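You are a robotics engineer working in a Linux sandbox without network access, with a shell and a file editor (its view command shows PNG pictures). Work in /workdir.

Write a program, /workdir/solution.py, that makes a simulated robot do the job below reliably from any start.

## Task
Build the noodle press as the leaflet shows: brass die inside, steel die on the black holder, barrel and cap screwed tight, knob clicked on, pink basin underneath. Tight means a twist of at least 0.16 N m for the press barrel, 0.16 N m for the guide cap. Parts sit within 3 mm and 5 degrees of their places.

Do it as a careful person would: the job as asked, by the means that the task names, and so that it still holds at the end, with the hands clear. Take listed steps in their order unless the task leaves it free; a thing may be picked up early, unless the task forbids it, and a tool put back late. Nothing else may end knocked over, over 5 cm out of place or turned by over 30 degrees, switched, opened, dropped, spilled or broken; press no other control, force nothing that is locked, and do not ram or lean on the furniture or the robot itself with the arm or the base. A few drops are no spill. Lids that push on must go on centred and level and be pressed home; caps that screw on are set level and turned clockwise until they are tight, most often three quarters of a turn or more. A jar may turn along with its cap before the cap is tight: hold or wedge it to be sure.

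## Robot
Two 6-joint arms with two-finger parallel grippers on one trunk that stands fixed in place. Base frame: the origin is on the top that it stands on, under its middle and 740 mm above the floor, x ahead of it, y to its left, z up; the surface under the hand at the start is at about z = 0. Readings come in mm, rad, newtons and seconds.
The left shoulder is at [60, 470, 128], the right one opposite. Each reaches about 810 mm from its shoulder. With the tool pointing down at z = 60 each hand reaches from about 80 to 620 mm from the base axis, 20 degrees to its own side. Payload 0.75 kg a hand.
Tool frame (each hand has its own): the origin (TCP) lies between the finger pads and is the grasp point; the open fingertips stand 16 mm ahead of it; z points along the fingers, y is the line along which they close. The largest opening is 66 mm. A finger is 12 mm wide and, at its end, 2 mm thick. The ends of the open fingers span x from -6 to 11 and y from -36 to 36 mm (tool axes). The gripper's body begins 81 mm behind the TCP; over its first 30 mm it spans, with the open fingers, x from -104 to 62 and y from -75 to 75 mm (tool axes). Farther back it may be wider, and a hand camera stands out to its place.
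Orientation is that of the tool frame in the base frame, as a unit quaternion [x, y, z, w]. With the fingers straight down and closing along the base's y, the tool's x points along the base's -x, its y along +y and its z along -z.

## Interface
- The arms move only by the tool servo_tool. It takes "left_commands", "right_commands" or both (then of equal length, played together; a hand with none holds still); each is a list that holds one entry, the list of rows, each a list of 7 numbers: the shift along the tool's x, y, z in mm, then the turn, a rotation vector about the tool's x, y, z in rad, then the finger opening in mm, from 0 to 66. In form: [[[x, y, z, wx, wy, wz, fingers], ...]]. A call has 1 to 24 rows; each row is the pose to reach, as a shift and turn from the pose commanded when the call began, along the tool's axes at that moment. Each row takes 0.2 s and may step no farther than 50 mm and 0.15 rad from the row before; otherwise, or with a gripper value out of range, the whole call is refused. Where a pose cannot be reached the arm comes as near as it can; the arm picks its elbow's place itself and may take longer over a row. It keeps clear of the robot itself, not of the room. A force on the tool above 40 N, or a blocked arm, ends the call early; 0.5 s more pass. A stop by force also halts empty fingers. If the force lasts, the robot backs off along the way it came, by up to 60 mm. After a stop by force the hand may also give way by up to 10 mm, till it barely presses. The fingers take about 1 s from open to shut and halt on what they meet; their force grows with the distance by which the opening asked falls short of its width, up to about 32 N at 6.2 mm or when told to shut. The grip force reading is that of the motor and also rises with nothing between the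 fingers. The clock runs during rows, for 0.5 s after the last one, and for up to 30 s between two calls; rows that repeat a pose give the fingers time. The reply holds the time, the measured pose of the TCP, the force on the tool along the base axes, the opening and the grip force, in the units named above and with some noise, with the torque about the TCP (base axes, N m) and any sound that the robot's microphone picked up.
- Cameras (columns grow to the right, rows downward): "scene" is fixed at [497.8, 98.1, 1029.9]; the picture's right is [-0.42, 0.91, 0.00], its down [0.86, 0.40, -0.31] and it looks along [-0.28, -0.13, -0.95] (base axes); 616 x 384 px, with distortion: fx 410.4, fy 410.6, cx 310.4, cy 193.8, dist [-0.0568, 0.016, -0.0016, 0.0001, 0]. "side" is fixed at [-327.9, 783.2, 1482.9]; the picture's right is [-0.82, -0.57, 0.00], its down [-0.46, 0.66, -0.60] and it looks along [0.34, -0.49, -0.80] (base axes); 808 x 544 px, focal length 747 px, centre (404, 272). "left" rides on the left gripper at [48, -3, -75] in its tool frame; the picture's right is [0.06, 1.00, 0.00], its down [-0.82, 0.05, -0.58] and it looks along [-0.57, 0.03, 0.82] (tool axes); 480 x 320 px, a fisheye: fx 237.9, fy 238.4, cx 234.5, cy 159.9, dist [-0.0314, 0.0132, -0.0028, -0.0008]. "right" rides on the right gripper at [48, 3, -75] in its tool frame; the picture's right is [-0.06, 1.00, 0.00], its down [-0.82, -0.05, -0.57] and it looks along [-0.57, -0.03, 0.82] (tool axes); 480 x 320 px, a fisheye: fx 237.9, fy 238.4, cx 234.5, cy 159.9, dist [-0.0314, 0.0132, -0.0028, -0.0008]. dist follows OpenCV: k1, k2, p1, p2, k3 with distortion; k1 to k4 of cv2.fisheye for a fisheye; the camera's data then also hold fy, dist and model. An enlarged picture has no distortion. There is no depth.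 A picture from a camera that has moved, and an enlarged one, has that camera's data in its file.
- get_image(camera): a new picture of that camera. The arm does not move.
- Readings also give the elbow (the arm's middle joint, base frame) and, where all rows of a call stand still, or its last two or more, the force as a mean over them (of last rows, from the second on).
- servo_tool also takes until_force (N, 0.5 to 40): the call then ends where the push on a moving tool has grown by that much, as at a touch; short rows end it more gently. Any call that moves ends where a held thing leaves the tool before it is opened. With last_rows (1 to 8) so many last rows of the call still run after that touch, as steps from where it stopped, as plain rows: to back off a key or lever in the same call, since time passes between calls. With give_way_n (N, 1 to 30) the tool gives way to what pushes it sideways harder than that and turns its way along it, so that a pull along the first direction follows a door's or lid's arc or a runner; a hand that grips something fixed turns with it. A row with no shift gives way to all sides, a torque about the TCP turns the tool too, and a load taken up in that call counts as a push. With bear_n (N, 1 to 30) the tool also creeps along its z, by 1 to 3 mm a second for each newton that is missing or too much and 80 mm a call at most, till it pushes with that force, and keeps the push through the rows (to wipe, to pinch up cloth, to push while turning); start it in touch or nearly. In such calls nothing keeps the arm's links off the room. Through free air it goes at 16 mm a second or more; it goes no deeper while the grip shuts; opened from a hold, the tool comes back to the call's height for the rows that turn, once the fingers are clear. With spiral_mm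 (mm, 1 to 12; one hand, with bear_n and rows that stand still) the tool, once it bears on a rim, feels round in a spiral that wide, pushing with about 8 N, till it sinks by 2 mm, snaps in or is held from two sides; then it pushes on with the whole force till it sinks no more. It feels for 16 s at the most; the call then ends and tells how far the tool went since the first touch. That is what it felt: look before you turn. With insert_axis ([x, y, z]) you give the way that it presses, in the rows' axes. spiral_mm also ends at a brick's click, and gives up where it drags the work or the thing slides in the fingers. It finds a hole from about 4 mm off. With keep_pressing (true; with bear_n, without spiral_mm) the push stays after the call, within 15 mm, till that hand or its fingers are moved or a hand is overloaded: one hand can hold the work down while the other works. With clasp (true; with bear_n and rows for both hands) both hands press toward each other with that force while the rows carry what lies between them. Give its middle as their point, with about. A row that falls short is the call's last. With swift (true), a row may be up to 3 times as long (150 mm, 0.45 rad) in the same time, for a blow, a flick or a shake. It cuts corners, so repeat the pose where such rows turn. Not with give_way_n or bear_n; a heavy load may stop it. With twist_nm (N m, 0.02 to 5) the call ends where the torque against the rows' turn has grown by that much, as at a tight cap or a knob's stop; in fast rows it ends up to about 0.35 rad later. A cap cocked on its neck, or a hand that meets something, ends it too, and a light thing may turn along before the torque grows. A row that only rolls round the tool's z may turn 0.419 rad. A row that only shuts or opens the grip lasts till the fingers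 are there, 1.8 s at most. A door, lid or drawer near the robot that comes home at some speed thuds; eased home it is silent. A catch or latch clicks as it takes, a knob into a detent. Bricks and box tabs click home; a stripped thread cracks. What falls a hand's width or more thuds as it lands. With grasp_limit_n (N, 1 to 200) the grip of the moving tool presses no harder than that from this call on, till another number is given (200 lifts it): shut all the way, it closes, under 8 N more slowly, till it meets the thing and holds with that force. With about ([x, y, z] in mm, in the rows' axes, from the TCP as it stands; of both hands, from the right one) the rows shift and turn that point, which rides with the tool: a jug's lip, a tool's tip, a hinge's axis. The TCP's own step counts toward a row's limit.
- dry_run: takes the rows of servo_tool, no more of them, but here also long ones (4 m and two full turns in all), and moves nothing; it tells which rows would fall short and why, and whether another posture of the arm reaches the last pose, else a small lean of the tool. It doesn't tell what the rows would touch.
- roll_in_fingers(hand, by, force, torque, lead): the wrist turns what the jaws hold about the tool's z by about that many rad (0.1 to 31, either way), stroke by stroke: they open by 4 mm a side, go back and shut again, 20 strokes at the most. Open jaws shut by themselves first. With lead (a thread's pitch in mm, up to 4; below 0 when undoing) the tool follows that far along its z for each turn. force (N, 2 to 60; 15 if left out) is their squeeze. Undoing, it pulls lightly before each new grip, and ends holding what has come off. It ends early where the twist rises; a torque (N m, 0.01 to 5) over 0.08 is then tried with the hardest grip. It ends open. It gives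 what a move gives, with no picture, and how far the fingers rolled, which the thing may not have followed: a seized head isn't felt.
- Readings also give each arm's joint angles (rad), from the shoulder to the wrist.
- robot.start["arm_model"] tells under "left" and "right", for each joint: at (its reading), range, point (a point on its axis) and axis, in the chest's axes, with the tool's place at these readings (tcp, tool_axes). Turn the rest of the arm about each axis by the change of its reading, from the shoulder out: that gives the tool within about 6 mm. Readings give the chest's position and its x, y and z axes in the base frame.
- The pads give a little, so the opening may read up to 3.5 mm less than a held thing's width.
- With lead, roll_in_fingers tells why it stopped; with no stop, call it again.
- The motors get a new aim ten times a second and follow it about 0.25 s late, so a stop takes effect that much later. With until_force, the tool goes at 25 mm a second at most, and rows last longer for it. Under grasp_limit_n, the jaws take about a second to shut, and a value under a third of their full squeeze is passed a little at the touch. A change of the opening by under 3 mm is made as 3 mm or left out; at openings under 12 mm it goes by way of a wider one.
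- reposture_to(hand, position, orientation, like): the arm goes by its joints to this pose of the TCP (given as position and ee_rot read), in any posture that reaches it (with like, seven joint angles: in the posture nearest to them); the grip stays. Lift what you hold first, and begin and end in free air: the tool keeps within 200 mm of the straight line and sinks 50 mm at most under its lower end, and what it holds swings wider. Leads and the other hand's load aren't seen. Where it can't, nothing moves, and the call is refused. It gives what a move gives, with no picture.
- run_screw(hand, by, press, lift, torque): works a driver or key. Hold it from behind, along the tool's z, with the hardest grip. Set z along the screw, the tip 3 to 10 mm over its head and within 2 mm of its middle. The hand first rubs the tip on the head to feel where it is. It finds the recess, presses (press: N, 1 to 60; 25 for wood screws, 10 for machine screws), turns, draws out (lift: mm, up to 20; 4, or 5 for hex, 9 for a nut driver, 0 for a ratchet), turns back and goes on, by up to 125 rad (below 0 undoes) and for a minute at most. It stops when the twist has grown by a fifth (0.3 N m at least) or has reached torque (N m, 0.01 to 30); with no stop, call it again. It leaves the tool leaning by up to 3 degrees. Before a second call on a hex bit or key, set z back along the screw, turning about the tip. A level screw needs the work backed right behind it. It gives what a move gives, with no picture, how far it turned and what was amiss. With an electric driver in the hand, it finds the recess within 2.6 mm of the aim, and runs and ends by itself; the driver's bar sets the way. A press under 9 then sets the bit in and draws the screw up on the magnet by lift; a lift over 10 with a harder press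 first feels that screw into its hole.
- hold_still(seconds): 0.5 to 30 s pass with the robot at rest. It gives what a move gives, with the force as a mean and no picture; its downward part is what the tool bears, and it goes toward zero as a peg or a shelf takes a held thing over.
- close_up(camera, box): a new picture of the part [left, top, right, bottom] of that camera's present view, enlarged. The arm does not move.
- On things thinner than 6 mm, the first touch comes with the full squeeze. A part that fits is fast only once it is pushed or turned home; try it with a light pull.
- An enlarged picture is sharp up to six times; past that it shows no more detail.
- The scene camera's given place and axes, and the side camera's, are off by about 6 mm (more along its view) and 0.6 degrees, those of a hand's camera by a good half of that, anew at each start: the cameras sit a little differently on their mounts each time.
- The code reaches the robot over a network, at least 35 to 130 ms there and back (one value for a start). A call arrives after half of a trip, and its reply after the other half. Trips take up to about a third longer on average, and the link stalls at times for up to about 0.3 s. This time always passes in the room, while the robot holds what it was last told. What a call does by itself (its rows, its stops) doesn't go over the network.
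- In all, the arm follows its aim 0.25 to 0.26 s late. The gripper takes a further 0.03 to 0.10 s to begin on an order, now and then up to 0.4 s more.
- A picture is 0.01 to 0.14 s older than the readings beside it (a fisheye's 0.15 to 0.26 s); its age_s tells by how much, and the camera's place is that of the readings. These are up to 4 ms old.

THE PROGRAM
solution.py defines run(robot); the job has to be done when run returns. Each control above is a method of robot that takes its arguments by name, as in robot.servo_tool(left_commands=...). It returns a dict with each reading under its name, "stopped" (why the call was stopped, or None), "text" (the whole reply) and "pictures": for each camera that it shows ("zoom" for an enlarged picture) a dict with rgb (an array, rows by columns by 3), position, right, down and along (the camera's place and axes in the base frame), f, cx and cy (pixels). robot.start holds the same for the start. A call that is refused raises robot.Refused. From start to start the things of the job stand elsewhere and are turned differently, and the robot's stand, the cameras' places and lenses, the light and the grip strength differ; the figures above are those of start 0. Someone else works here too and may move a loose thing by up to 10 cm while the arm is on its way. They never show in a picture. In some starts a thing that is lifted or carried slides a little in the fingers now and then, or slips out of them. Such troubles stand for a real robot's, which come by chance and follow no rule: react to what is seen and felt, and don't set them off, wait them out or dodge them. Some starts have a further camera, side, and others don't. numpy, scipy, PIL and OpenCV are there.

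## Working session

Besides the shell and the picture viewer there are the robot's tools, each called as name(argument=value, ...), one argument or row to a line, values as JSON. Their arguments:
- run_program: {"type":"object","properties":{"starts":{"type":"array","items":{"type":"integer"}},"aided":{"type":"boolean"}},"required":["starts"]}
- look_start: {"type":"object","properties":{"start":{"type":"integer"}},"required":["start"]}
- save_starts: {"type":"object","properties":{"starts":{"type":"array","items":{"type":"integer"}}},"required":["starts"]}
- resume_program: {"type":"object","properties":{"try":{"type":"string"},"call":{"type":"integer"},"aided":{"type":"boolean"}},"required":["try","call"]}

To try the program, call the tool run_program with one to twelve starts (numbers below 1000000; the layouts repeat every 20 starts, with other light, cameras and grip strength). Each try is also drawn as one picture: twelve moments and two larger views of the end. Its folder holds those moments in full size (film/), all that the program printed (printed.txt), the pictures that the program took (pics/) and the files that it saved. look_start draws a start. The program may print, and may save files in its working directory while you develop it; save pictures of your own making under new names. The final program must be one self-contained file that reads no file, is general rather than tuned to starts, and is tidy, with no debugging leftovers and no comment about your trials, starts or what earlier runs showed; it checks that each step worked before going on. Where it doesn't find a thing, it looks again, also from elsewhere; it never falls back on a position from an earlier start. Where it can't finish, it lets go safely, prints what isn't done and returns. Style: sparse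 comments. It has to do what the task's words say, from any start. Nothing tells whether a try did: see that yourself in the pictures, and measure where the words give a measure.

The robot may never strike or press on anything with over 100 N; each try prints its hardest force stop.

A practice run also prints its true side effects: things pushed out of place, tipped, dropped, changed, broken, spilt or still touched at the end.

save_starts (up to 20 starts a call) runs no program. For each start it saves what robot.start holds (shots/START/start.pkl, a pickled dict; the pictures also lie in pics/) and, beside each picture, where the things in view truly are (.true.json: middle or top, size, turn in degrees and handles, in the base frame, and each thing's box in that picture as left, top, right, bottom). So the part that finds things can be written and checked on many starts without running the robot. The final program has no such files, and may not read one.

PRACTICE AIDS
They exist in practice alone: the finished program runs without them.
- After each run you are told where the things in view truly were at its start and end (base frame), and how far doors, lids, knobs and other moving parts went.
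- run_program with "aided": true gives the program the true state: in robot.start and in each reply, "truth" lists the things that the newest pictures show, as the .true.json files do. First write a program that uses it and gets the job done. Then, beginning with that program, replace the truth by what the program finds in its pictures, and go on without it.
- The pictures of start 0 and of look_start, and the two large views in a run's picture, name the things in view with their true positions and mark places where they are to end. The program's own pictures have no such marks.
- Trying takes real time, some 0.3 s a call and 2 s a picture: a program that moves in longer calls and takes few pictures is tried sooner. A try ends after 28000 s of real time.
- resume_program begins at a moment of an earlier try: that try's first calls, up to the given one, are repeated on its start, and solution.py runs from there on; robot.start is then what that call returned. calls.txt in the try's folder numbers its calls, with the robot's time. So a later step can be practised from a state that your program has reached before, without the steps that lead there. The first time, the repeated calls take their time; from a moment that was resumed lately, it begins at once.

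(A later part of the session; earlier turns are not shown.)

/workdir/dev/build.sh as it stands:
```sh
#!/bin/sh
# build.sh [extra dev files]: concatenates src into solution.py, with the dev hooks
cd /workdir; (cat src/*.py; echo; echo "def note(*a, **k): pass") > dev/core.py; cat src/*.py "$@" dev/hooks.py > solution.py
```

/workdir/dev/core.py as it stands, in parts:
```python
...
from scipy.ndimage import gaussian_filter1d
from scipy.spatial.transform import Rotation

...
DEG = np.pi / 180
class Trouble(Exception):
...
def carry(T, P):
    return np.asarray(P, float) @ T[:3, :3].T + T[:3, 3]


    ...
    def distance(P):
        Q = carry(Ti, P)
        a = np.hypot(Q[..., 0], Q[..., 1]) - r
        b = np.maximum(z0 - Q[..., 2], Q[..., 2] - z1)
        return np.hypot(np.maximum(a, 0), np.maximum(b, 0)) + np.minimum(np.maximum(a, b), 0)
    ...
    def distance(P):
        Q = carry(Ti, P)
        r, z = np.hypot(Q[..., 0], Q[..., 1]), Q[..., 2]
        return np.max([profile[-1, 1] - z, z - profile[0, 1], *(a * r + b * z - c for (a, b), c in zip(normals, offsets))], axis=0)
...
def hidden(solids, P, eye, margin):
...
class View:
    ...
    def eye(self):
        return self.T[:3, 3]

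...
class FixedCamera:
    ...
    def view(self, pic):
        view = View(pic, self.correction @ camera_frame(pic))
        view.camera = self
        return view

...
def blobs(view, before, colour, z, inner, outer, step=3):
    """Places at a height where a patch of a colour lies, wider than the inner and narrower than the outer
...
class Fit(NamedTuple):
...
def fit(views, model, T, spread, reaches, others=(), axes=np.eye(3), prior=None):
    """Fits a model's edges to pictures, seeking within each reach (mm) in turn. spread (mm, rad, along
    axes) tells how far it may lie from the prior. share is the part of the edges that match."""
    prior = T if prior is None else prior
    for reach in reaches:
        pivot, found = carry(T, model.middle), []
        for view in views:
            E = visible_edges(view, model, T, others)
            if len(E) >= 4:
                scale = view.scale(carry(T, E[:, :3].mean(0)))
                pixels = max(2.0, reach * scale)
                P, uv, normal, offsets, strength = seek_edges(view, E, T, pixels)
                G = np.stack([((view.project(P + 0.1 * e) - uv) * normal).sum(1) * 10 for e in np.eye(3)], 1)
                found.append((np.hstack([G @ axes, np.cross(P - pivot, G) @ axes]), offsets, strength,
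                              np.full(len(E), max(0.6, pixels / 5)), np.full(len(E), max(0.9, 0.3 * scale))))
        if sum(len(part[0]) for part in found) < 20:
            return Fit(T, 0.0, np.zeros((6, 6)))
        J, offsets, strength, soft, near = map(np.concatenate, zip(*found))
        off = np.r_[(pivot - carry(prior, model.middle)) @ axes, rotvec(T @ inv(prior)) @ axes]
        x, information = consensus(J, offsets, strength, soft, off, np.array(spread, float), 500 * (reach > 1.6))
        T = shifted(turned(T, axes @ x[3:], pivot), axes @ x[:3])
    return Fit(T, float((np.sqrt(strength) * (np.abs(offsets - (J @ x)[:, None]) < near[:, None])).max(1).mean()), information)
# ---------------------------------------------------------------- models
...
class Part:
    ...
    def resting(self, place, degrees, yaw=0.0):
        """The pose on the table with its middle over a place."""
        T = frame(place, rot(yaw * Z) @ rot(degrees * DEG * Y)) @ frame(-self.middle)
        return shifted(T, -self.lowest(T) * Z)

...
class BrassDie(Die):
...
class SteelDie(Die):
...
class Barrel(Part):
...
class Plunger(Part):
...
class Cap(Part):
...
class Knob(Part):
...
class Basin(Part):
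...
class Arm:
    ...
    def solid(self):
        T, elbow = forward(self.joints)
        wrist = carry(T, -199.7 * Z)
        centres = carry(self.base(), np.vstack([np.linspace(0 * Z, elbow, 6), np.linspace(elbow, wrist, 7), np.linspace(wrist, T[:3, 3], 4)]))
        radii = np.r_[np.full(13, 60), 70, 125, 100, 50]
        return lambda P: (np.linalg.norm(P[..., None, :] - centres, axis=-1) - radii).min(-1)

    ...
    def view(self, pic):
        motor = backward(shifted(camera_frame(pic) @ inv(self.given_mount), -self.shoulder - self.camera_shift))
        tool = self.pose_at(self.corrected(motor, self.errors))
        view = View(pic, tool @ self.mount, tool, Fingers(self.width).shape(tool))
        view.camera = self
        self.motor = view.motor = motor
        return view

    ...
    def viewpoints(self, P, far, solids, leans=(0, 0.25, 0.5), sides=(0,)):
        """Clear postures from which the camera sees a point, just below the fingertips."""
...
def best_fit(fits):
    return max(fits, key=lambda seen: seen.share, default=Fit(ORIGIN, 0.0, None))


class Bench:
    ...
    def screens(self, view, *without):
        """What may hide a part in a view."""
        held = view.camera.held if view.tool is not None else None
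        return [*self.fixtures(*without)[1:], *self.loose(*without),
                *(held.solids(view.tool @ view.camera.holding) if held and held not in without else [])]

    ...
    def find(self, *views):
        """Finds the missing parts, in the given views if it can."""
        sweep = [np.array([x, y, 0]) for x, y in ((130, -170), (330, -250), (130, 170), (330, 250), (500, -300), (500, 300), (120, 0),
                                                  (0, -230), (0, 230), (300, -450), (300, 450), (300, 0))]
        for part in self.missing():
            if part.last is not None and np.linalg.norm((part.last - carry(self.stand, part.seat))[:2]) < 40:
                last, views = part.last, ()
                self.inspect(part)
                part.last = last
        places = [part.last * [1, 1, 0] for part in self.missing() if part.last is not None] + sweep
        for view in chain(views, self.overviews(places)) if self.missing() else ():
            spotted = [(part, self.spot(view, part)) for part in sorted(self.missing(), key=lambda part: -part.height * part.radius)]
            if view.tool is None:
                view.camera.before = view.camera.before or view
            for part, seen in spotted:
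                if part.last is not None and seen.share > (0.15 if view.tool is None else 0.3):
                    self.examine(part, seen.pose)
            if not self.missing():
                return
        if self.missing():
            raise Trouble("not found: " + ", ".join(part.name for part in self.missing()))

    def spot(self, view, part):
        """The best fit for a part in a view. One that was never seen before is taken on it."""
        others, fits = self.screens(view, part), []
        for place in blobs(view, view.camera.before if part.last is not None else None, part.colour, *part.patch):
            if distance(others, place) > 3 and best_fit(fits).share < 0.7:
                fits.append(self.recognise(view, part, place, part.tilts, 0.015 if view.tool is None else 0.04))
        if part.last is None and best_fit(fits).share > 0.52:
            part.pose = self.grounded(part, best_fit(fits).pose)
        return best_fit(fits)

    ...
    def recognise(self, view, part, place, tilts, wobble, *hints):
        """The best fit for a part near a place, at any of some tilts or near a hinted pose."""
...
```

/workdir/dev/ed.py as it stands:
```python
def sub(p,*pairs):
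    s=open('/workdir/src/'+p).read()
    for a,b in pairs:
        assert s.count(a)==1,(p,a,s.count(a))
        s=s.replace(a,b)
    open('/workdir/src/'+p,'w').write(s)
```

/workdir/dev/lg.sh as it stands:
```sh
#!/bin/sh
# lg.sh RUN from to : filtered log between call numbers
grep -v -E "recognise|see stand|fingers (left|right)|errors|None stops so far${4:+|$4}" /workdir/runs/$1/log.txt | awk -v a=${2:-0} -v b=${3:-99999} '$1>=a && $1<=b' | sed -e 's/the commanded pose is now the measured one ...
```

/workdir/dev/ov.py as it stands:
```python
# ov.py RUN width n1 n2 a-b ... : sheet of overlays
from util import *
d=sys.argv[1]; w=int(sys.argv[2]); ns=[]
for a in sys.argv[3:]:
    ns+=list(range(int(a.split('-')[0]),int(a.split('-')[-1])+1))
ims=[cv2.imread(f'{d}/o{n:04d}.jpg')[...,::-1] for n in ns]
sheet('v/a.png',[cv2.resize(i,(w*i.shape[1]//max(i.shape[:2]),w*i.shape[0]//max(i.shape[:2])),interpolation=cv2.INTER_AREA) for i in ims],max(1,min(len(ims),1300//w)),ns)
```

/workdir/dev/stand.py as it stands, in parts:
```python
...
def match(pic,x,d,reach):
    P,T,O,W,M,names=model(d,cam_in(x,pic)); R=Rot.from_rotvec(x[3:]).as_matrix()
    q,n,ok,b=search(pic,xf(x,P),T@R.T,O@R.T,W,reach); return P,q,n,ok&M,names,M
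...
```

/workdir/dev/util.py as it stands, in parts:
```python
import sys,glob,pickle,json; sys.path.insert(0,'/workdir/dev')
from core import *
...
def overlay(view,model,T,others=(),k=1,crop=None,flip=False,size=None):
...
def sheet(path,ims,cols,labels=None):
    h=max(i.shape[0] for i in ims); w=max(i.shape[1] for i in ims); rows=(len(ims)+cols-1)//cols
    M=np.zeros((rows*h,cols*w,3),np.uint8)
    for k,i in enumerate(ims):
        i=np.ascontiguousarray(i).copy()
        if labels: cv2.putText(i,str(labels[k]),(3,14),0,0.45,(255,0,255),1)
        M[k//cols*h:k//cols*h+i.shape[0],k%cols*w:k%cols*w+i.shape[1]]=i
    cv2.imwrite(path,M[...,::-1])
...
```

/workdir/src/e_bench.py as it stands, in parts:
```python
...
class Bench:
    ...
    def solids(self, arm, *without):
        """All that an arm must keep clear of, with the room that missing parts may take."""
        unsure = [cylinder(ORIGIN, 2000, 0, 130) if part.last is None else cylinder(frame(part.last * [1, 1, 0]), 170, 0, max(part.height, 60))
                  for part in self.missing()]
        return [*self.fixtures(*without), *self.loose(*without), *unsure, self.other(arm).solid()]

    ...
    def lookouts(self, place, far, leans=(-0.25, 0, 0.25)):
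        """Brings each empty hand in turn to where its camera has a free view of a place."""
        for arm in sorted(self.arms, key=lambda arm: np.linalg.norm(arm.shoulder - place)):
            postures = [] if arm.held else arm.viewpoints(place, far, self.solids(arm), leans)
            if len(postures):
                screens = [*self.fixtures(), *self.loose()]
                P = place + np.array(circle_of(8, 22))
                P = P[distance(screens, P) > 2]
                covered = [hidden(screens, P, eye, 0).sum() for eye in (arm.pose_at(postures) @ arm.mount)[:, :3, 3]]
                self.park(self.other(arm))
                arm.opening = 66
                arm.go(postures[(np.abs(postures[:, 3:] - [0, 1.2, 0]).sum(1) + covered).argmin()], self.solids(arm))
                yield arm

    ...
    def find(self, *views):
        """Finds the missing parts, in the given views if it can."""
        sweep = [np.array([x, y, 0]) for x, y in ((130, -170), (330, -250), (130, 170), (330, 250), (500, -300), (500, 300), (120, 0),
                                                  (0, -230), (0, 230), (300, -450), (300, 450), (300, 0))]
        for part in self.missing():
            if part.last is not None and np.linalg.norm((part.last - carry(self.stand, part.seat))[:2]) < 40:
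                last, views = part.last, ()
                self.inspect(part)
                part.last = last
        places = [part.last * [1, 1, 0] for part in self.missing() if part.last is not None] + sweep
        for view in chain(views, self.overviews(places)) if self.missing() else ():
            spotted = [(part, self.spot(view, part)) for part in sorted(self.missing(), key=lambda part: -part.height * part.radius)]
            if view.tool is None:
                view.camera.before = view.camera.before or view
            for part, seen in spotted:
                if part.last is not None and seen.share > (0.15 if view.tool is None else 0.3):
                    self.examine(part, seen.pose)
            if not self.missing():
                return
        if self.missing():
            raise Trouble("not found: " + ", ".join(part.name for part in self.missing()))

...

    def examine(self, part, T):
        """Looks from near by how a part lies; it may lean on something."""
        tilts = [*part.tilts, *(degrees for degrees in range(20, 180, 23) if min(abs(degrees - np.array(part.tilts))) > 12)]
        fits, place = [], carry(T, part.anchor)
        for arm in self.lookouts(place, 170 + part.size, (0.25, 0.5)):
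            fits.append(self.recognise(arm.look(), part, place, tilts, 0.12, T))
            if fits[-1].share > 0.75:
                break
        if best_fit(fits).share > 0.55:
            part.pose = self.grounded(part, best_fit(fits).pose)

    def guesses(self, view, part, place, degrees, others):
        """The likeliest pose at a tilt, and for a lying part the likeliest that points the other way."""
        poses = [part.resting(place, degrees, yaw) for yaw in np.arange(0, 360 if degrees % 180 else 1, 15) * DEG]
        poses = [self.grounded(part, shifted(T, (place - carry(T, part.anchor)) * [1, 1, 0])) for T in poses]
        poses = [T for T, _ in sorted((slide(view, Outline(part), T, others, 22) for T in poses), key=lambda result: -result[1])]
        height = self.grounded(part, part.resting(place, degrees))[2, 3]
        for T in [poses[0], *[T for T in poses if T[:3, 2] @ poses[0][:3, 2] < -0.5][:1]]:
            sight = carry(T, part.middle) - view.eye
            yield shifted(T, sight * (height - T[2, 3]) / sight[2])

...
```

View /workdir/v/a.png

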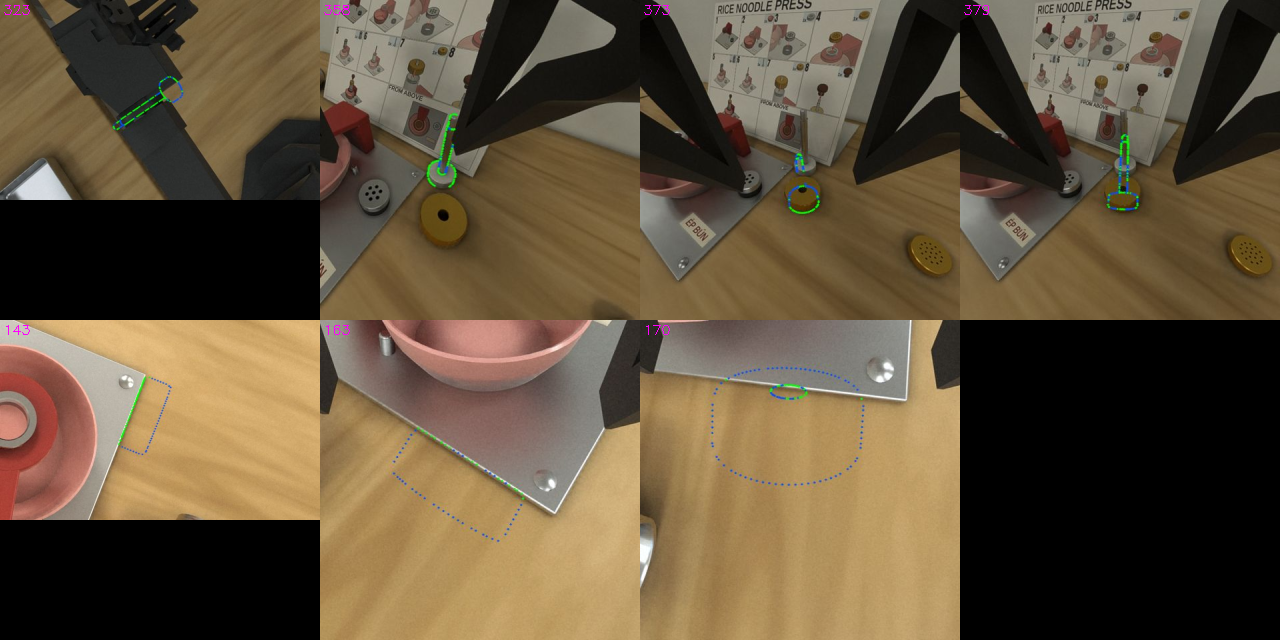

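```bash
cd /workdir && cat > /tmp/e.py <<'E'
import sys; sys.path.insert(0,'/workdir/dev')
from ed import sub
sub('b_view.py',('''                              np.full(len(E), max(0.6, pixels / 5)), np.full(len(E), max(0.9, 0.3 * scale))))''',
'''                              np.full(len(E), max(0.6, pixels / 5)), np.full(len(E), max(0.9, 0.3 * scale)), uv))'''),
('''        J, offsets, strength, soft, near = map(np.concatenate, zip(*found))''','''        J, offsets, strength, soft, near, uv = map(np.concatenate, zip(*found))'''),
('''    return Fit(T, float((np.sqrt(strength) * (np.abs(offsets - (J @ x)[:, None]) < near[:, None])).max(1).mean()), information)''',
'''    matches = (np.sqrt(strength) * (np.abs(offsets - (J @ x)[:, None]) < near[:, None])).max(1)
    return Fit(T, float(np.average(matches, weights=1 / (cdist(uv, uv) < 2.5 * near).sum(1))), information)'''),
('''share is the part of the edges that match."""''','''share is the part of the edges that match, those that
    fall on one another counted once."""'''))
sub('a_geom.py',('''from scipy.spatial.transform''','''from scipy.spatial.distance import cdist
from scipy.spatial.transform'''))
sub('e_bench.py',('''        """The best fit for a part in a view. One that was never seen before is taken on it."""
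        others, fits = self.screens(view, part), []
        for place in blobs(view, view.camera.before if part.last is not None else None, part.colour, *part.patch):
            if distance(others, place) > 3 and best_fit(fits).share < 0.7:
                fits.append(self.recognise(view, part, place, part.tilts, 0.015 if view.tool is None else 0.04))
        if part.last is None and best_fit(fits).share > 0.52:
''','''        """The best fit for a part in a view. One that was lost is taken on it only if it is plain to see from near."""
        others, fits, before = self.screens(view, part), [], view.camera.before if part.last is not None else None
        for place in blobs(view, before, part.colour, *part.patch):
            on_arm = before and hidden([arm.solid() for arm in self.arms], place[None], view.eye, -15)[0]
            if distance(others, place) > 3 and not on_arm and best_fit(fits).share < 0.7:
                fits.append(self.recognise(view, part, place, part.tilts, 0.015 if view.tool is None else 0.04))
        if best_fit(fits).share > (0.52 if part.last is None else 0.8 if view.tool is not None else 1):
'''),('''                if part.last is not None and seen.share >''','''                if part.pose is None and part.last is not None and seen.share >'''))
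E
python /tmp/e.py; sh dev/build.sh; cat > /tmp/a.py <<'E'
import sys; sys.path.insert(0,'/workdir/dev')
from util import *
import core, collections
P={p.name:p for p in (Basin(), SteelDie(), BrassDie(), Barrel(), Plunger(), Cap(), Knob())}
st=collections.defaultdict(list)
real=core.cdist
for run in sorted(glob.glob('runs/038_*'))[:8]:
    F=fits(run[5:])
    for f in F:
        if f['name'] in P and f['kind'] in('measure','recognise'):
            old=f['args'][2] if f['kind']=='recognise' else f['args'][1]
            if old<.5: continue
            v=f['view'](); s=[]
            for c in (lambda a,b: 1e3*(1-np.eye(len(a))), real):
                core.cdist=c; s.append(fit([v],P[f['name']],f['pose'],[1,1,1,.01,.01,.01],[.6]).share)
            st[f['name'],f['kind'],v.tool is None].append(s[1]-s[0])
for k,v in sorted(st.items()): print(k,len(v),np.percentile(v,[0,10,50,90,100]))
F=fits('042_start140')
for n in (143,163,164): f=F[n-1]; print(fit([f['view']()],P['cap'],f['pose'],[1,1,1,.01,.01,.01],[.6]).share)
E
python /tmp/a.py
```

```text
('barrel', 'measure', False) 68 [-0.02 -0.01  0.    0.01  0.02]
('barrel', 'recognise', False) 3 [-0.    0.    0.01  0.03  0.03]
('barrel', 'recognise', True) 7 [-0.02 -0.02 -0.01 -0.   -0.  ]
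('basin', 'measure', False) 116 [-0.05 -0.02 -0.    0.    0.03]
('basin', 'recognise', True) 8 [-0.01 -0.01  0.    0.    0.  ]
('brass die', 'measure', False) 62 [-0.08 -0.05 -0.01 -0.    0.04]
('brass die', 'recognise', False) 4 [0.   0.   0.03 0.07 0.07]
('brass die', 'recognise', True) 11 [-0.19 -0.17 -0.08  0.    0.01]
('cap', 'measure', False) 102 [-0.06 -0.03  0.    0.07  0.16]
('cap', 'recognise', False) 4 [-0.03 -0.03 -0.01 -0.    0.  ]
('cap', 'recognise', True) 13 [-0.08 -0.07 -0.03  0.06  0.07]
('knob', 'measure', False) 63 [-0.   -0.    0.    0.    0.01]
('knob', 'recognise', True) 20 [-0.01 -0.01 -0.    0.    0.02]
('plunger', 'measure', False) 66 [-0.02 -0.01  0.01  0.03  0.04]
('plunger', 'recognise', True) 10 [-0.05 -0.02  0.02  0.05  0.06]
('steel die', 'measure', False) 65 [-0.01 -0.   -0.    0.    0.01]
('steel die', 'recognise', False) 3 [0.   0.   0.   0.03 0.04]
('steel die', 'recognise', True) 5 [-0.09 -0.08 -0.05 -0.01 -0.01]
0.41633016112610055
0.39132747470469853
0.3715874010703293
```

```bash
cd /workdir && sed -i 's/cdist(uv, uv) < 2.5 \* near/cdist(uv, uv) < 1.6 * near/' src/b_view.py && sh dev/build.sh && python /tmp/a.py | grep -E "die|cap|^0"
```

```text
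('brass die', 'measure', False) 62 [-0.01 -0.01  0.    0.    0.01]
('brass die', 'recognise', False) 4 [0. 0. 0. 0. 0.]
('brass die', 'recognise', True) 11 [-0.2  -0.17 -0.06  0.    0.  ]
('cap', 'measure', False) 102 [-0.01 -0.    0.    0.    0.01]
('cap', 'recognise', False) 4 [0. 0. 0. 0. 0.]
('cap', 'recognise', True) 13 [-0.06 -0.06 -0.02  0.06  0.07]
('steel die', 'measure', False) 65 [-0.  0.  0.  0.  0.]
('steel die', 'recognise', False) 3 [0. 0. 0. 0. 0.]
('steel die', 'recognise', True) 5 [0. 0. 0. 0. 0.]
0.5134929442149073
0.39132747470469853
0.3715874010703293
```

```bash
cd /workdir && cat > /tmp/b.py <<'E'
import sys; sys.path.insert(0,'/workdir/dev')
from util import *
m=BrassDie()
for run in sorted(glob.glob('runs/03[78]_*')):
    F=fits(run[5:]); row=[]
    for f in [f for f in F if f['name']=='brass die' and f['kind']=='recognise' and f['tool'] is None]:
        row.append(f"{f['args'][1]}:{f['args'][2]:.2f}>{fit([f['view']()],m,f['pose'],[1,1,1,.01,.01,.01],[.6]).share:.2f}")
    print(run[9:],*row[:9])
E
python /tmp/b.py
```

```text
start47 0:0.87>0.85 180:0.30>0.41 90:0.27>0.39
start50 0:0.82>0.82 180:0.61>0.61 90:0.18>0.25
start52 0:0.75>0.73 180:0.27>0.41 90:0.28>0.27
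start54 0:0.74>0.75 180:0.59>0.59 90:0.18>0.25
start57 0:0.80>0.79 180:0.24>0.34 90:0.27>0.35
start78 0:0.81>0.77 180:0.63>0.60 90:0.25>0.30
start100 0:0.84>0.85 180:0.69>0.71 90:0.20>0.25
start101 0:0.88>0.77 180:0.74>0.51 90:0.31>0.39
start102 0:0.89>0.85 180:0.30>0.42 90:0.25>0.30
start103 0:0.90>0.84 180:0.31>0.46 90:0.25>0.39
start104 0:0.87>0.83 180:0.66>0.45 90:0.21>0.27
start105 0:0.91>0.85
start106 0:0.84>0.82 180:0.31>0.46 90:0.23>0.31
start108 0:0.90>0.82
start109 0:0.87>0.84 180:0.33>0.48 90:0.27>0.36
start111 0:0.84>0.82 180:0.32>0.42 90:0.25>0.32
start113 0:0.85>0.84 180:0.69>0.67 90:0.18>0.21
start119 0:0.70>0.71 180:0.60>0.62 90:0.20>0.30
```

run_program(
  starts=[200,201,202,203,204,205,206,207,208,209,210,211],
  aided=true,
)

```text
start 200: the program ran to its end; ended at 634 s after 496 calls; force stops 0; side effects: none; picture: runs/043_start200/film.png
truly, at the start (base frame, mm): noodle basin middle [194.0, 246.0, 24.0], turned -32.0 degrees; fine die middle [108.0, -89.0, 8.0], turned -36.0 degrees; coarse die middle [309.0, -384.0, 8.0], turned 93.0 degrees; press plunger middle [37.0, -164.0, 63.0], turned 88.0 degrees; press barrel middle [363.0, 224.0, 27.0], turned 172.0 degrees; guide cap middle [256.0, -160.0, 11.0], turned 75.0 degrees; wooden knob middle [528.0, -245.0, 18.0], turned 95.0 degrees; leaflet middle [561.0, 34.0, 133.0], turned -95.0 degrees
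truly, at the end (base frame, mm): noodle basin middle [318.0, 61.0, 28.0], turned -35.0 degrees; fine die middle [317.0, 60.0, 96.0], turned -110.0 degrees; coarse die middle [353.0, -48.0, 21.0], turned 160.0 degrees; press plunger middle [318.0, 60.0, 166.0], turned 8.0 degrees; press barrel middle [317.0, 60.0, 128.0], turned 39.0 degrees; guide cap middle [317.0, 60.0, 168.0], turned 28.0 degrees; wooden knob middle [318.0, 60.0, 230.0], turned 87.0 degrees
The press is built.

start 201: the program ran to its end; ended at 704 s after 547 calls; force stops 0; side effects: none; picture: runs/043_start201/film.png
truly, at the start (base frame, mm): noodle basin middle [68.0, 272.0, 24.0], turned -120.0 degrees; fine die middle [98.0, -94.0, 8.0], turned 2.0 degrees; coarse die middle [17.0, -91.0, 8.0], turned 76.0 degrees; press plunger middle [0.0, -189.0, 63.0], turned -154.0 degrees; press barrel middle [255.0, 270.0, 27.0], turned -169.0 degrees; guide cap middle [349.0, -258.0, 11.0], turned -105.0 degrees; wooden knob middle [227.0, -138.0, 18.0], turned 18.0 degrees; leaflet middle [431.0, 60.0, 133.0], turned -90.0 degrees
truly, at the end (base frame, mm): noodle basin middle [166.0, 59.0, 28.0], turned -94.0 degrees; fine die middle [167.0, 60.0, 96.0], turned 40.0 degrees; coarse die middle [203.0, -47.0, 21.0], turned 50.0 degrees; press plunger middle [168.0, 61.0, 166.0], turned -165.0 degrees; press barrel middle [167.0, 60.0, 128.0], turned 40.0 degrees; guide cap middle [167.0, 60.0, 168.0], turned 36.0 degrees; wooden knob middle [168.0, 61.0, 230.0], turned 46.0 degrees
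69 the basin is not where it should be
The press is built.

start 202: the program ran to its end; ended at 732 s after 542 calls; force stops 0; side effects: none; picture: runs/043_start202/film.png
truly, at the start (base frame, mm): noodle basin middle [166.0, 277.0, 24.0], turned 54.0 degrees; fine die middle [237.0, -256.0, 8.0], turned -46.0 degrees; coarse die middle [195.0, -329.0, 8.0], turned 96.0 degrees; press plunger middle [395.0, -408.0, 63.0], turned -138.0 degrees; press barrel middle [355.0, 160.0, 27.0], turned -172.0 degrees; guide cap middle [361.0, -208.0, 11.0], turned -104.0 degrees; wooden knob middle [186.0, -160.0, 18.0], turned 131.0 degrees; leaflet middle [531.0, 10.0, 133.0], turned -90.0 degrees
truly, at the end (base frame, mm): noodle basin middle [267.0, 9.0, 28.0], turned 67.0 degrees; fine die middle [266.0, 10.0, 96.0], turned 30.0 degrees; coarse die middle [301.0, -98.0, 21.0], turned 160.0 degrees; press plunger middle [268.0, 11.0, 166.0], turned -38.0 degrees; press barrel middle [267.0, 10.0, 128.0], turned 35.0 degrees; guide cap middle [267.0, 10.0, 168.0], turned 106.0 degrees; wooden knob middle [268.0, 11.0, 230.0], turned 120.0 degrees
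208 the barrel slipped out of the fingers
The press is built.

start 203: the program ran to its end; ended at 808 s after 650 calls; force stops 0; side effects: none; picture: runs/043_start203/film.png
truly, at the start (base frame, mm): noodle basin middle [257.0, 274.0, 24.0], turned -112.0 degrees; fine die middle [447.0, -363.0, 8.0], turned -8.0 degrees; coarse die middle [202.0, -220.0, 8.0], turned 125.0 degrees; press plunger middle [529.0, -301.0, 63.0], turned -102.0 degrees; press barrel middle [532.0, 310.0, 27.0], turned 44.0 degrees; guide cap middle [451.0, -181.0, 11.0], turned -101.0 degrees; wooden knob middle [286.0, -318.0, 18.0], turned -149.0 degrees; leaflet middle [613.0, 20.0, 133.0], turned -89.0 degrees
truly, at the end (base frame, mm): noodle basin middle [368.0, 10.0, 28.0], turned -125.0 degrees; fine die middle [367.0, 11.0, 96.0], turned 50.0 degrees; coarse die middle [403.0, -98.0, 21.0], turned 150.0 degrees; press plunger middle [366.0, 9.0, 166.0], turned -63.0 degrees; press barrel middle [367.0, 10.0, 128.0], turned 48.0 degrees; guide cap middle [367.0, 10.0, 168.0], turned -23.0 degrees; wooden knob middle [366.0, 9.0, 230.0], turned -170.0 degrees
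132 the steel die is not where it should be
144 the steel die is not where it should be
The press is built.

start 204: the program ran to its end; ended at 664 s after 501 calls; force stops 0; side effects: none; picture: runs/043_start204/film.png
truly, at the start (base frame, mm): noodle basin middle [314.0, 367.0, 24.0], turned 6.0 degrees; fine die middle [516.0, -264.0, 8.0], turned 95.0 degrees; coarse die middle [365.0, -159.0, 8.0], turned -118.0 degrees; press plunger middle [212.0, -371.0, 63.0], turned 83.0 degrees; press barrel middle [205.0, 166.0, 27.0], turned -1.0 degrees; guide cap middle [368.0, -259.0, 11.0], turned -41.0 degrees; wooden knob middle [146.0, -261.0, 18.0], turned -63.0 degrees; leaflet middle [573.0, -4.0, 133.0], turned -93.0 degrees
truly, at the end (base frame, mm): noodle basin middle [317.0, 8.0, 28.0], turned -26.0 degrees; coarse die middle [353.0, -97.0, 21.0], turned -80.0 degrees; press plunger middle [317.0, 11.0, 166.0], turned 10.0 degrees; press barrel middle [317.0, 10.0, 128.0], turned 50.0 degrees; guide cap middle [317.0, 10.0, 168.0], turned 157.0 degrees; wooden knob middle [317.0, 11.0, 230.0], turned -123.0 degrees
The press is built.

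start 205: the program ran to its end; ended at 1546 s after 1086 calls; force stops 0; side effects: none; picture: runs/043_start205/film.png
truly, at the start (base frame, mm): noodle basin middle [1.0, 266.0, 24.0], turned -147.0 degrees; fine die middle [173.0, -392.0, 8.0], turned -178.0 degrees; coarse die middle [107.0, -188.0, 8.0], turned 178.0 degrees; press plunger middle [350.0, -274.0, 63.0], turned -6.0 degrees; press barrel middle [300.0, 342.0, 27.0], turned 145.0 degrees; guide cap middle [217.0, -282.0, 11.0], turned 105.0 degrees; wooden knob middle [126.0, -314.0, 18.0], turned -72.0 degrees; leaflet middle [479.0, 91.0, 133.0], turned -90.0 degrees
truly, at the end (base frame, mm): noodle basin middle [216.0, 10.0, 28.0], turned -87.0 degrees; fine die middle [216.0, 9.0, 96.0], turned 137.0 degrees; coarse die middle [252.0, -97.0, 21.0], turned 120.0 degrees; press plunger middle [313.0, -362.0, 14.0], turned -23.0 degrees; press barrel middle [217.0, 10.0, 128.0], turned 49.0 degrees; guide cap middle [217.0, -282.0, 11.0], turned 105.0 degrees; wooden knob middle [126.0, -314.0, 18.0], turned -72.0 degrees
122 the basin doesn't sit right
347 the plunger slipped out of the fingers
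374 the plunger slipped out of the fingers
504 not found: plunger
622 not found: plunger
737 not found: plunger
844 not found: plunger
961 not found: plunger
1086 not found: plunger
Stopped: not found: plunger
Not done: plunger, cap, knob

start 206: the program ran to its end; ended at 705 s after 529 calls; force stops 0; side effects: none; picture: runs/043_start206/film.png
truly, at the start (base frame, mm): noodle basin middle [226.0, 213.0, 24.0], turned 59.0 degrees; fine die middle [570.0, -356.0, 8.0], turned -123.0 degrees; coarse die middle [419.0, -193.0, 8.0], turned 26.0 degrees; press plunger middle [105.0, -122.0, 63.0], turned 72.0 degrees; press barrel middle [424.0, 185.0, 27.0], turned 96.0 degrees; guide cap middle [370.0, -308.0, 11.0], turned 167.0 degrees; wooden knob middle [379.0, -432.0, 18.0], turned -27.0 degrees; leaflet middle [610.0, -42.0, 133.0], turned -87.0 degrees
truly, at the end (base frame, mm): noodle basin middle [367.0, 9.0, 28.0], turned 57.0 degrees; coarse die middle [403.0, -98.0, 21.0], turned 80.0 degrees; press plunger middle [367.0, 9.0, 166.0], turned -18.0 degrees; press barrel middle [367.0, 10.0, 128.0], turned 41.0 degrees; guide cap middle [367.0, 10.0, 168.0], turned -122.0 degrees; wooden knob middle [367.0, 9.0, 230.0], turned 62.0 degrees
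68 the basin is not where it should be
The press is built.

start 207: the program ran to its end; ended at 669 s after 494 calls; force stops 0; side effects: none; picture: runs/043_start207/film.png
truly, at the start (base frame, mm): noodle basin middle [124.0, 254.0, 24.0], turned -155.0 degrees; fine die middle [266.0, -282.0, 8.0], turned -153.0 degrees; coarse die middle [281.0, -207.0, 8.0], turned -124.0 degrees; press plunger middle [244.0, -424.0, 63.0], turned 75.0 degrees; press barrel middle [297.0, 237.0, 27.0], turned 83.0 degrees; guide cap middle [-27.0, -192.0, 11.0], turned -117.0 degrees; wooden knob middle [458.0, -292.0, 18.0], turned 67.0 degrees; leaflet middle [483.0, 33.0, 133.0], turned -91.0 degrees
truly, at the end (base frame, mm): noodle basin middle [216.0, 9.0, 28.0], turned -130.0 degrees; fine die middle [216.0, 10.0, 96.0], turned -58.0 degrees; coarse die middle [252.0, -99.0, 21.0], turned -60.0 degrees; press plunger middle [218.0, 11.0, 166.0], turned 125.0 degrees; press barrel middle [217.0, 10.0, 128.0], turned 10.0 degrees; guide cap middle [217.0, 10.0, 168.0], turned -166.0 degrees; wooden knob middle [218.0, 11.0, 230.0], turned 177.0 degrees
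The press is built.

start 208: the program ran to its end; ended at 710 s after 551 calls; force stops 0; side effects: none; picture: runs/043_start208/film.png
truly, at the start (base frame, mm): noodle basin middle [174.0, 69.0, 24.0], turned 169.0 degrees; fine die middle [236.0, -198.0, 8.0], turned 80.0 degrees; coarse die middle [402.0, -275.0, 8.0], turned -23.0 degrees; press plunger middle [511.0, -259.0, 63.0], turned -11.0 degrees; press barrel middle [387.0, 205.0, 27.0], turned 139.0 degrees; guide cap middle [389.0, -184.0, 11.0], turned 20.0 degrees; wooden knob middle [620.0, -215.0, 18.0], turned 138.0 degrees; leaflet middle [625.0, 109.0, 133.0], turned -88.0 degrees
truly, at the end (base frame, mm): noodle basin middle [367.0, 10.0, 28.0], turned -164.0 degrees; fine die middle [366.0, 10.0, 96.0], turned 79.0 degrees; coarse die middle [403.0, -98.0, 21.0], turned 30.0 degrees; press plunger middle [368.0, 10.0, 166.0], turned 28.0 degrees; press barrel middle [367.0, 10.0, 128.0], turned 50.0 degrees; guide cap middle [367.0, 10.0, 168.0], turned 6.0 degrees; wooden knob middle [368.0, 10.0, 230.0], turned 178.0 degrees
63 the basin is not where it should be
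The press is built.

start 209: the program ran to its end; ended at 659 s after 494 calls; force stops 0; side effects: none; picture: runs/043_start209/film.png
truly, at the start (base frame, mm): noodle basin middle [205.0, 264.0, 24.0], turned -132.0 degrees; fine die middle [314.0, -407.0, 8.0], turned 92.0 degrees; coarse die middle [290.0, -319.0, 8.0], turned 160.0 degrees; press plunger middle [356.0, -263.0, 63.0], turned 83.0 degrees; press barrel middle [390.0, 123.0, 27.0], turned -86.0 degrees; guide cap middle [406.0, -388.0, 11.0], turned -45.0 degrees; wooden knob middle [14.0, -226.0, 18.0], turned -167.0 degrees; leaflet middle [584.0, 1.0, 133.0], turned -90.0 degrees
truly, at the end (base frame, mm): noodle basin middle [316.0, -40.0, 28.0], turned -139.0 degrees; fine die middle [318.0, -40.0, 96.0], turned 150.0 degrees; coarse die middle [352.0, -147.0, 21.0], turned -99.0 degrees; press plunger middle [317.0, -41.0, 166.0], turned 114.0 degrees; press barrel middle [317.0, -40.0, 128.0], turned 50.0 degrees; guide cap middle [317.0, -40.0, 168.0], turned -52.0 degrees; wooden knob middle [317.0, -41.0, 230.0], turned 94.0 degrees
346 the cap slipped out of the fingers
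The press is built.

start 210: the program ran to its end; ended at 637 s after 487 calls; force stops 0; side effects: none; picture: runs/043_start210/film.png
truly, at the start (base frame, mm): noodle basin middle [103.0, 213.0, 24.0], turned -13.0 degrees; fine die middle [254.0, -162.0, 8.0], turned -7.0 degrees; coarse die middle [362.0, -215.0, 8.0], turned -155.0 degrees; press plunger middle [329.0, -297.0, 63.0], turned 49.0 degrees; press barrel middle [302.0, 331.0, 27.0], turned -160.0 degrees; guide cap middle [173.0, -222.0, 11.0], turned 142.0 degrees; wooden knob middle [227.0, -350.0, 18.0], turned 125.0 degrees; leaflet middle [481.0, 60.0, 133.0], turned -90.0 degrees
truly, at the end (base frame, mm): noodle basin middle [218.0, 60.0, 28.0], turned 15.0 degrees; fine die middle [217.0, 59.0, 96.0], turned 71.0 degrees; coarse die middle [253.0, -49.0, 21.0], turned -150.0 degrees; press plunger middle [218.0, 61.0, 166.0], turned 128.0 degrees; press barrel middle [217.0, 60.0, 128.0], turned 49.0 degrees; guide cap middle [217.0, 60.0, 168.0], turned 102.0 degrees; wooden knob middle [218.0, 61.0, 230.0], turned 96.0 degrees
The press is built.

start 211: the program ran to its end; ended at 752 s after 535 calls; force stops 0; side effects: none; picture: runs/043_start211/film.png
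truly, at the start (base frame, mm): noodle basin middle [125.0, 164.0, 24.0], turned -48.0 degrees; fine die middle [251.0, -144.0, 8.0], turned -72.0 degrees; coarse die middle [77.0, -129.0, 8.0], turned 152.0 degrees; press plunger middle [199.0, -238.0, 63.0], turned 178.0 degrees; press barrel middle [396.0, 190.0, 27.0], turned -49.0 degrees; guide cap middle [492.0, -213.0, 11.0], turned 20.0 degrees; wooden knob middle [287.0, -279.0, 18.0], turned 0.0 degrees; leaflet middle [578.0, 59.0, 133.0], turned -91.0 degrees
truly, at the end (base frame, mm): noodle basin middle [316.0, 60.0, 28.0], turned -25.0 degrees; fine die middle [317.0, 60.0, 96.0], turned -60.0 degrees; coarse die middle [353.0, -47.0, 21.0], turned 70.0 degrees; press plunger middle [318.0, 60.0, 166.0], turned -170.0 degrees; press barrel middle [317.0, 60.0, 128.0], turned 70.0 degrees; guide cap middle [317.0, 60.0, 168.0], turned 42.0 degrees; wooden knob middle [318.0, 60.0, 230.0], turned -80.0 degrees
365 the cap is not where it should be
The press is built.
```

```bash
cd /workdir; awk '$1>=330 && $1<=440' runs/043_start205/log.txt | grep -v -E "sight|stops so far: 0$" | awk '{ if ($2!="recognise" || $5>0.45) print}' | sed -e 's/  */ /g' | cut -c1-150 | head -70
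```

```text
330 measure barrel 0.81 [-0.48 0.47 1.16] [ 0.16 0.07 -0. ] #146
330 screwed True 3.03 1.16 0.17
330 DONE barrel
331 TRUTH {'name': 'press barrel', 'centre': [217.0, 10.0, 128.0], 'yaw': 49.0, 'tilt': 0, 'foot_top_z': [86.0, 171.0]}
331 PLAN plunger right 25.00 73
336 measure plunger 0.87 [ 0.58 -0.68 0.41] [-0.13 0.59 -0. ] #147
339 measure plunger 0.89 [ 0.05 -0.83 0.53] [-0.45 0.05 0. ] #148
342 measure plunger 0.80 [-0.2 0.54 -0.4 ] [-0.52 0.36 -0. ] #149
344 gripped 10.80 30.20 [0.55 0.04 0.15]
345 >> stopped in row 8 (right hand): the held thing left the tool; the commanded pose is now the measured one stopped in row 8 (right hand): the held
345 TROUBLE the plunger slipped out of the fingers
346 TRUTH {'name': 'press plunger', 'centre': [351.0, -270.0, 63.0], 'yaw': -14.0, 'tilt': 1, 'foot_top_z': [0.0, 126.0]}
353 recognise plunger 0 0.80 [ 357.15 -270.38 62.07] #153
353 recognise plunger 98 0.57 [ 387.63 -304.75 14.36] #154
357 recognise plunger 0 0.86 [ 357.5 -268.89 61.92] #162
357 recognise plunger 98 0.61 [ 397.92 -257.78 14.3 ] #163
360 recognise plunger 0 0.92 [ 358.22 -270.31 62.69] #165
360 PLAN plunger right 25.00 73
363 measure plunger 0.89 [-0.51 -0.69 0.26] [-0.06 0.03 0. ] #166
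366 measure plunger 0.87 [-0.32 -0.44 0.46] [-0.42 0.18 0. ] #167
369 measure plunger 0.78 [0.2 0.17 0.18] [-0.62 0.4 -0. ] #168
371 gripped 10.80 29.90 [-0.21 -0.54 -0.66]
372 >> stopped in row 8 (right hand): the held thing left the tool; the commanded pose is now the measured one stopped in row 8 (right hand): the held
372 TROUBLE the plunger slipped out of the fingers
373 TRUTH {'name': 'press plunger', 'centre': [313.0, -362.0, 14.0], 'yaw': -23.0, 'tilt': 98, 'foot_top_z': [-19.0, 46.0]}
380 recognise plunger 98 0.84 [ 319.08 -362.11 13.85] #173
383 recognise plunger 98 0.71 [ 317.68 -361.72 14.39] #179
385 recognise plunger 98 0.51 [ 321.56 -354.02 14.32] #185
390 recognise plunger 98 0.49 [ 324.16 -364.18 15.15] #194
398 recognise plunger 98 0.48 [ 185.94 -129.9 17.87] #212
401 recognise plunger 158 0.48 [ 186.35 -131.29 18.11] #214
404 recognise plunger 98 0.78 [ 319.56 -363.11 13.78] #227
416 recognise plunger 98 0.52 [ 354.31 -364.76 12.31] #251
419 recognise plunger 98 0.55 [ 355.54 -367.32 12.02] #260
428 recognise plunger 135 0.48 [347.42 -66.46 50.39] #281
```

```bash
cd /workdir && python dev/ov.py runs/043_start205 430 173 185 194 227 251 260
```

```text
(no output)
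```

View /workdir/v/a.png

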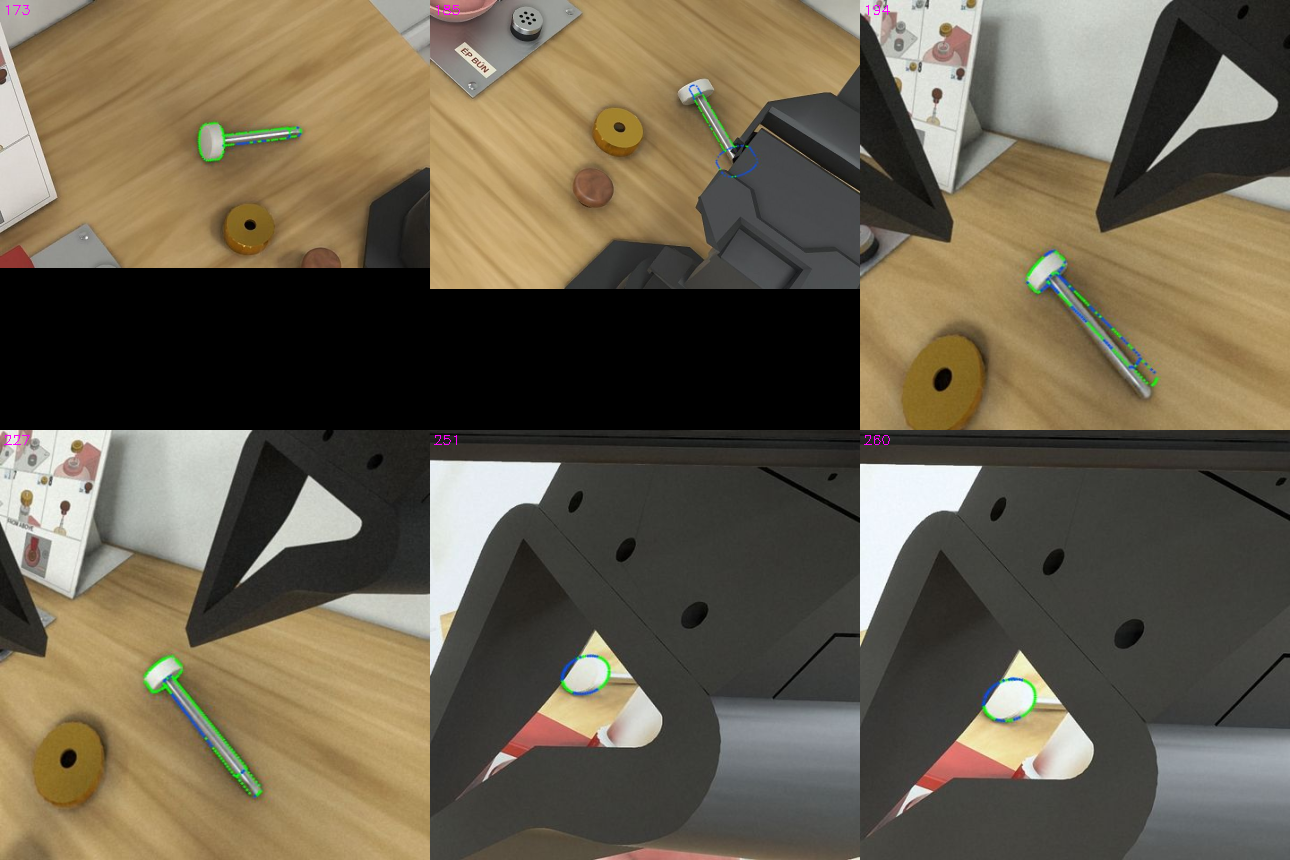

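```bash
cd /workdir && cat > /tmp/a.py <<'E'
import sys; sys.path.insert(0,'/workdir/dev')
from util import *
F=fits('043_start205'); p=Plunger(); ims=[]
for n in (194,227):
    f=F[n-1]; v=f['view'](); T=f['pose']; print(n,f['n'],T[:3,3],T[:3,2])
    ims.append(overlay(v,p,T,crop=75,size=640,flip=True))
sheet('v/a.png',ims,2)
for i,f in enumerate(F):
    if f['n'] in (380,390): print(i+1,f['n'],f['args'][1:3],f['pose'][:3,3],f['pose'][:3,2])
E
python /tmp/a.py
```

```text
194 390 [ 341.32 -304.67   23.6 ] [-0.27 -0.95 -0.14]
227 404 [ 343.72 -305.83   20.28] [-0.39 -0.92 -0.1 ]
172 380 (0, np.float64(0.22912293991060242)) [ 343.75 -323.8    -0.06] [ 0. -0.  1.]
173 380 (98, np.float64(0.8431925400444872)) [ 341.42 -304.56   23.54] [-0.36 -0.92 -0.16]
174 380 (98, np.float64(0.2253288056905453)) [ 336.41 -323.45   23.15] [ 0.24  0.96 -0.14]
193 390 (0, np.float64(0.27096799775745684)) [ 344.3  -313.79    0.97] [ 0.   -0.03  1.  ]
194 390 (98, np.float64(0.48648126333053515)) [ 341.32 -304.67   23.6 ] [-0.27 -0.95 -0.14]
195 390 (98, np.float64(0.3254527794460032)) [ 336.82 -322.35   21.13] [ 0.26  0.96 -0.13]
```

View /workdir/v/a.png

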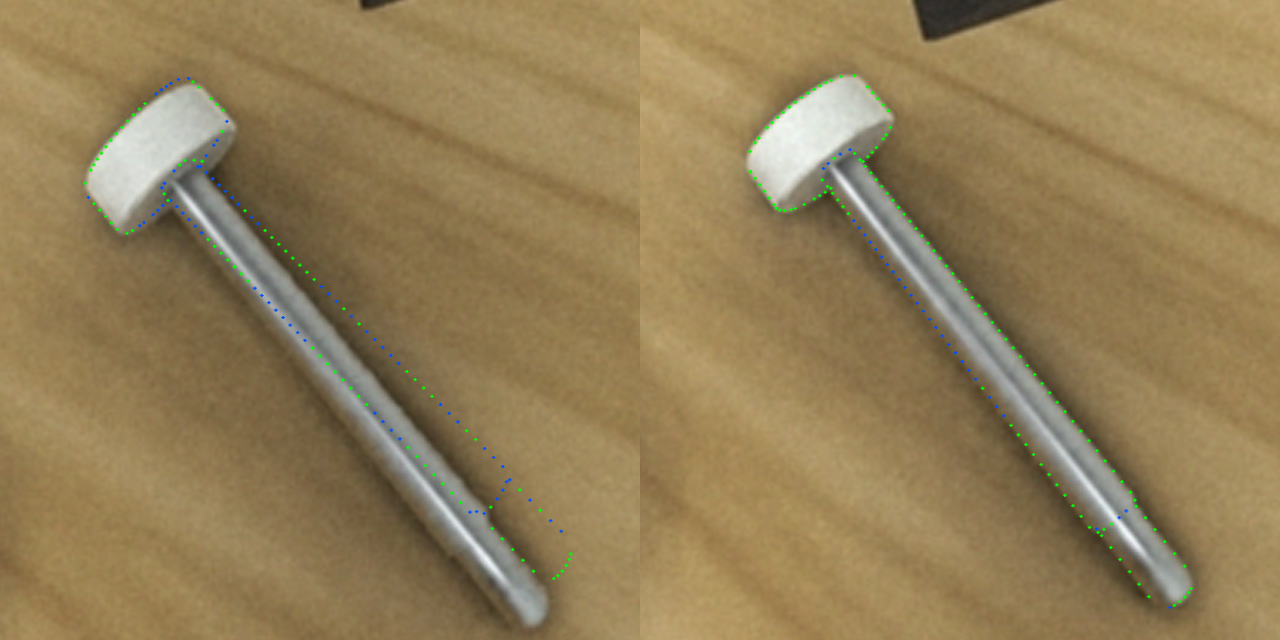

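```bash
cd /workdir && cat > /tmp/e.py <<'E'
import sys; sys.path.insert(0,'/workdir/dev')
from ed import sub
sub('e_bench.py',('''            postures = [] if arm.held else arm.viewpoints(place, far, self.solids(arm), leans)
            if len(postures):
''','''            choices = (arm.viewpoints(place, far + more, self.solids(arm), leans) for more in (0, 40, 80) if not arm.held)
            postures = next((postures for postures in choices if len(postures)), None)
            if postures is not None:
'''),
('''                    self.examine(part, seen.pose)''','''                    self.examine(part, seen.pose, seen.share - 0.15)'''),
('''    def examine(self, part, T):''','''    def examine(self, part, T, share=0.0):'''),
('''        fits, place = [], carry(T, part.anchor)''','''        fits, place = [Fit(T, share, None)], carry(T, part.anchor)'''),
('''        poses = [part.resting(place, degrees, yaw) for yaw in np.arange(0, 360 if degrees % 180 else 1, 15) * DEG]''',
'''        poses = [part.resting(place, degrees, yaw) for yaw in np.arange(0, 360 if degrees % 180 else 1, min(15, 750 / part.height)) * DEG]'''))
E
python /tmp/e.py; sh dev/build.sh; W=150 sh dev/lg.sh 043_start205 60 123 "sight" | sed -e 's/  */ /g' | tail -32;  W=150 sh dev/lg.sh 043_start203 118 152 "sight" | sed -e 's/  */ /g'
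```

```text
62 PLAN basin left 34.09 20
65 measure basin 0.95 [-1.48 0.61 -1. ] [0.07 0.28 0. ] #61
68 measure basin 0.95 [0.26 0.26 1.05] [-0.26 -0.56 -0. ] #62
71 measure basin 0.98 [-0.03 -0.29 0.42] [-0.5 -0.62 -0. ] #63
72 gripped 4.20 30.20 [ 0.45 -0.4 0.51]
75 measure basin 0.86 [-1.8 0.28 0.48] [-2.44 -0.21 -0. ] #64
79 measure basin 0.94 [-5.34 -0.14 -4.97] [-1.38 5.98 0.04] #66
84 measure basin 0.91 [ 1.53 -1.76 -0.47] [ 0.45 -0.72 -0.01] #68
84 off [-15.17 -1.84 -0.17] 0.81
90 measure basin 0.99 [-0.53 -0.51 -0.18] [ 0.17 -0.42 -0. ] #70
90 off [-0.45 -0.69 -0.73] 0.32
94 measure basin 0.92 [-0.06 -0.08 0.41] [-0.77 0.12 0. ] #72
94 GATE 3 False [-0.34 -3.05 1.57] 1.47 [-0.3, 1.0, 2.6]
97 measure basin 0.94 [-0.07 -0.17 -0.11] [-0.05 -0.12 0. ] #74
97 off [-0.36 -3.24 1.45] 1.51
104 measure basin 0.92 [-0.25 -0.24 0.26] [-0.07 -0.42 -0. ] #76
104 off [-1.56 -0.44 0.34] 0.93
109 measure basin 0.92 [ 0.11 -0.13 -0.22] [ 0.06 -0.03 0. ] #78
109 off [-0.38 -0.34 0.64] 0.31
115 measure basin 0.92 [-1.39 1.83 -1.1 ] [-0.28 -0.68 -0. ] #80
115 inspect basin [-1.45 1.86 -0.31] 1.09
120 measure basin 0.82 [-1.36 2.17 -0.91] [-0.1 0.1 -0. ] #82
120 inspect basin [-1.26 2.17 -0.12] 0.32
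120 TROUBLE the basin doesn't sit right
121 TRUTH {'name': 'noodle basin', 'centre': [215.0, 12.0, 28.0], 'yaw': -84.0, 'tilt': 0, 'foot_top_z': [4.0, 51.0]}
121 PLAN basin left 26.02 20
119 measure basin 0.89 [ 0.02 -0.01 -0.02] [ 0.01 0.01 -0. ] #112
119 off [ 0.52 -0.04 0.8 ] 0.14
125 measure basin 0.88 [ 0.33 0.85 -0.31] [ 0.21 -0.17 0. ] #114
125 inspect basin [ 0.65 1.05 -0.1 ] 0.25
125 DONE basin
126 TRUTH {'name': 'noodle basin', 'centre': [368.0, 10.0, 28.0], 'yaw': -125.0, 'tilt': 0, 'foot_top_z': [4.0, 51.0]}
126 PLAN steel die right 10.00 23
130 measure steel die 0.10 [ 3.36 -2.8 -1.16] [-0.18 -0.04 -0. ] #115
130 TROUBLE the steel die is not where it should be
131 TRUTH {'name': 'coarse die', 'centre': [183.0, -289.0, 8.0], 'yaw': 125.0, 'tilt': 0, 'foot_top_z': [0.0, 15.0]}
139 PLAN steel die right 35.00 23
142 measure steel die 0.15 [-0.31 -4.41 1.8 ] [ 2.27 -0.73 -5.28] #141
142 TROUBLE the steel die is not where it should be
143 TRUTH {'name': 'coarse die', 'centre': [183.0, -289.0, 8.0], 'yaw': 125.0, 'tilt': 0, 'foot_top_z': [0.0, 15.0]}
```

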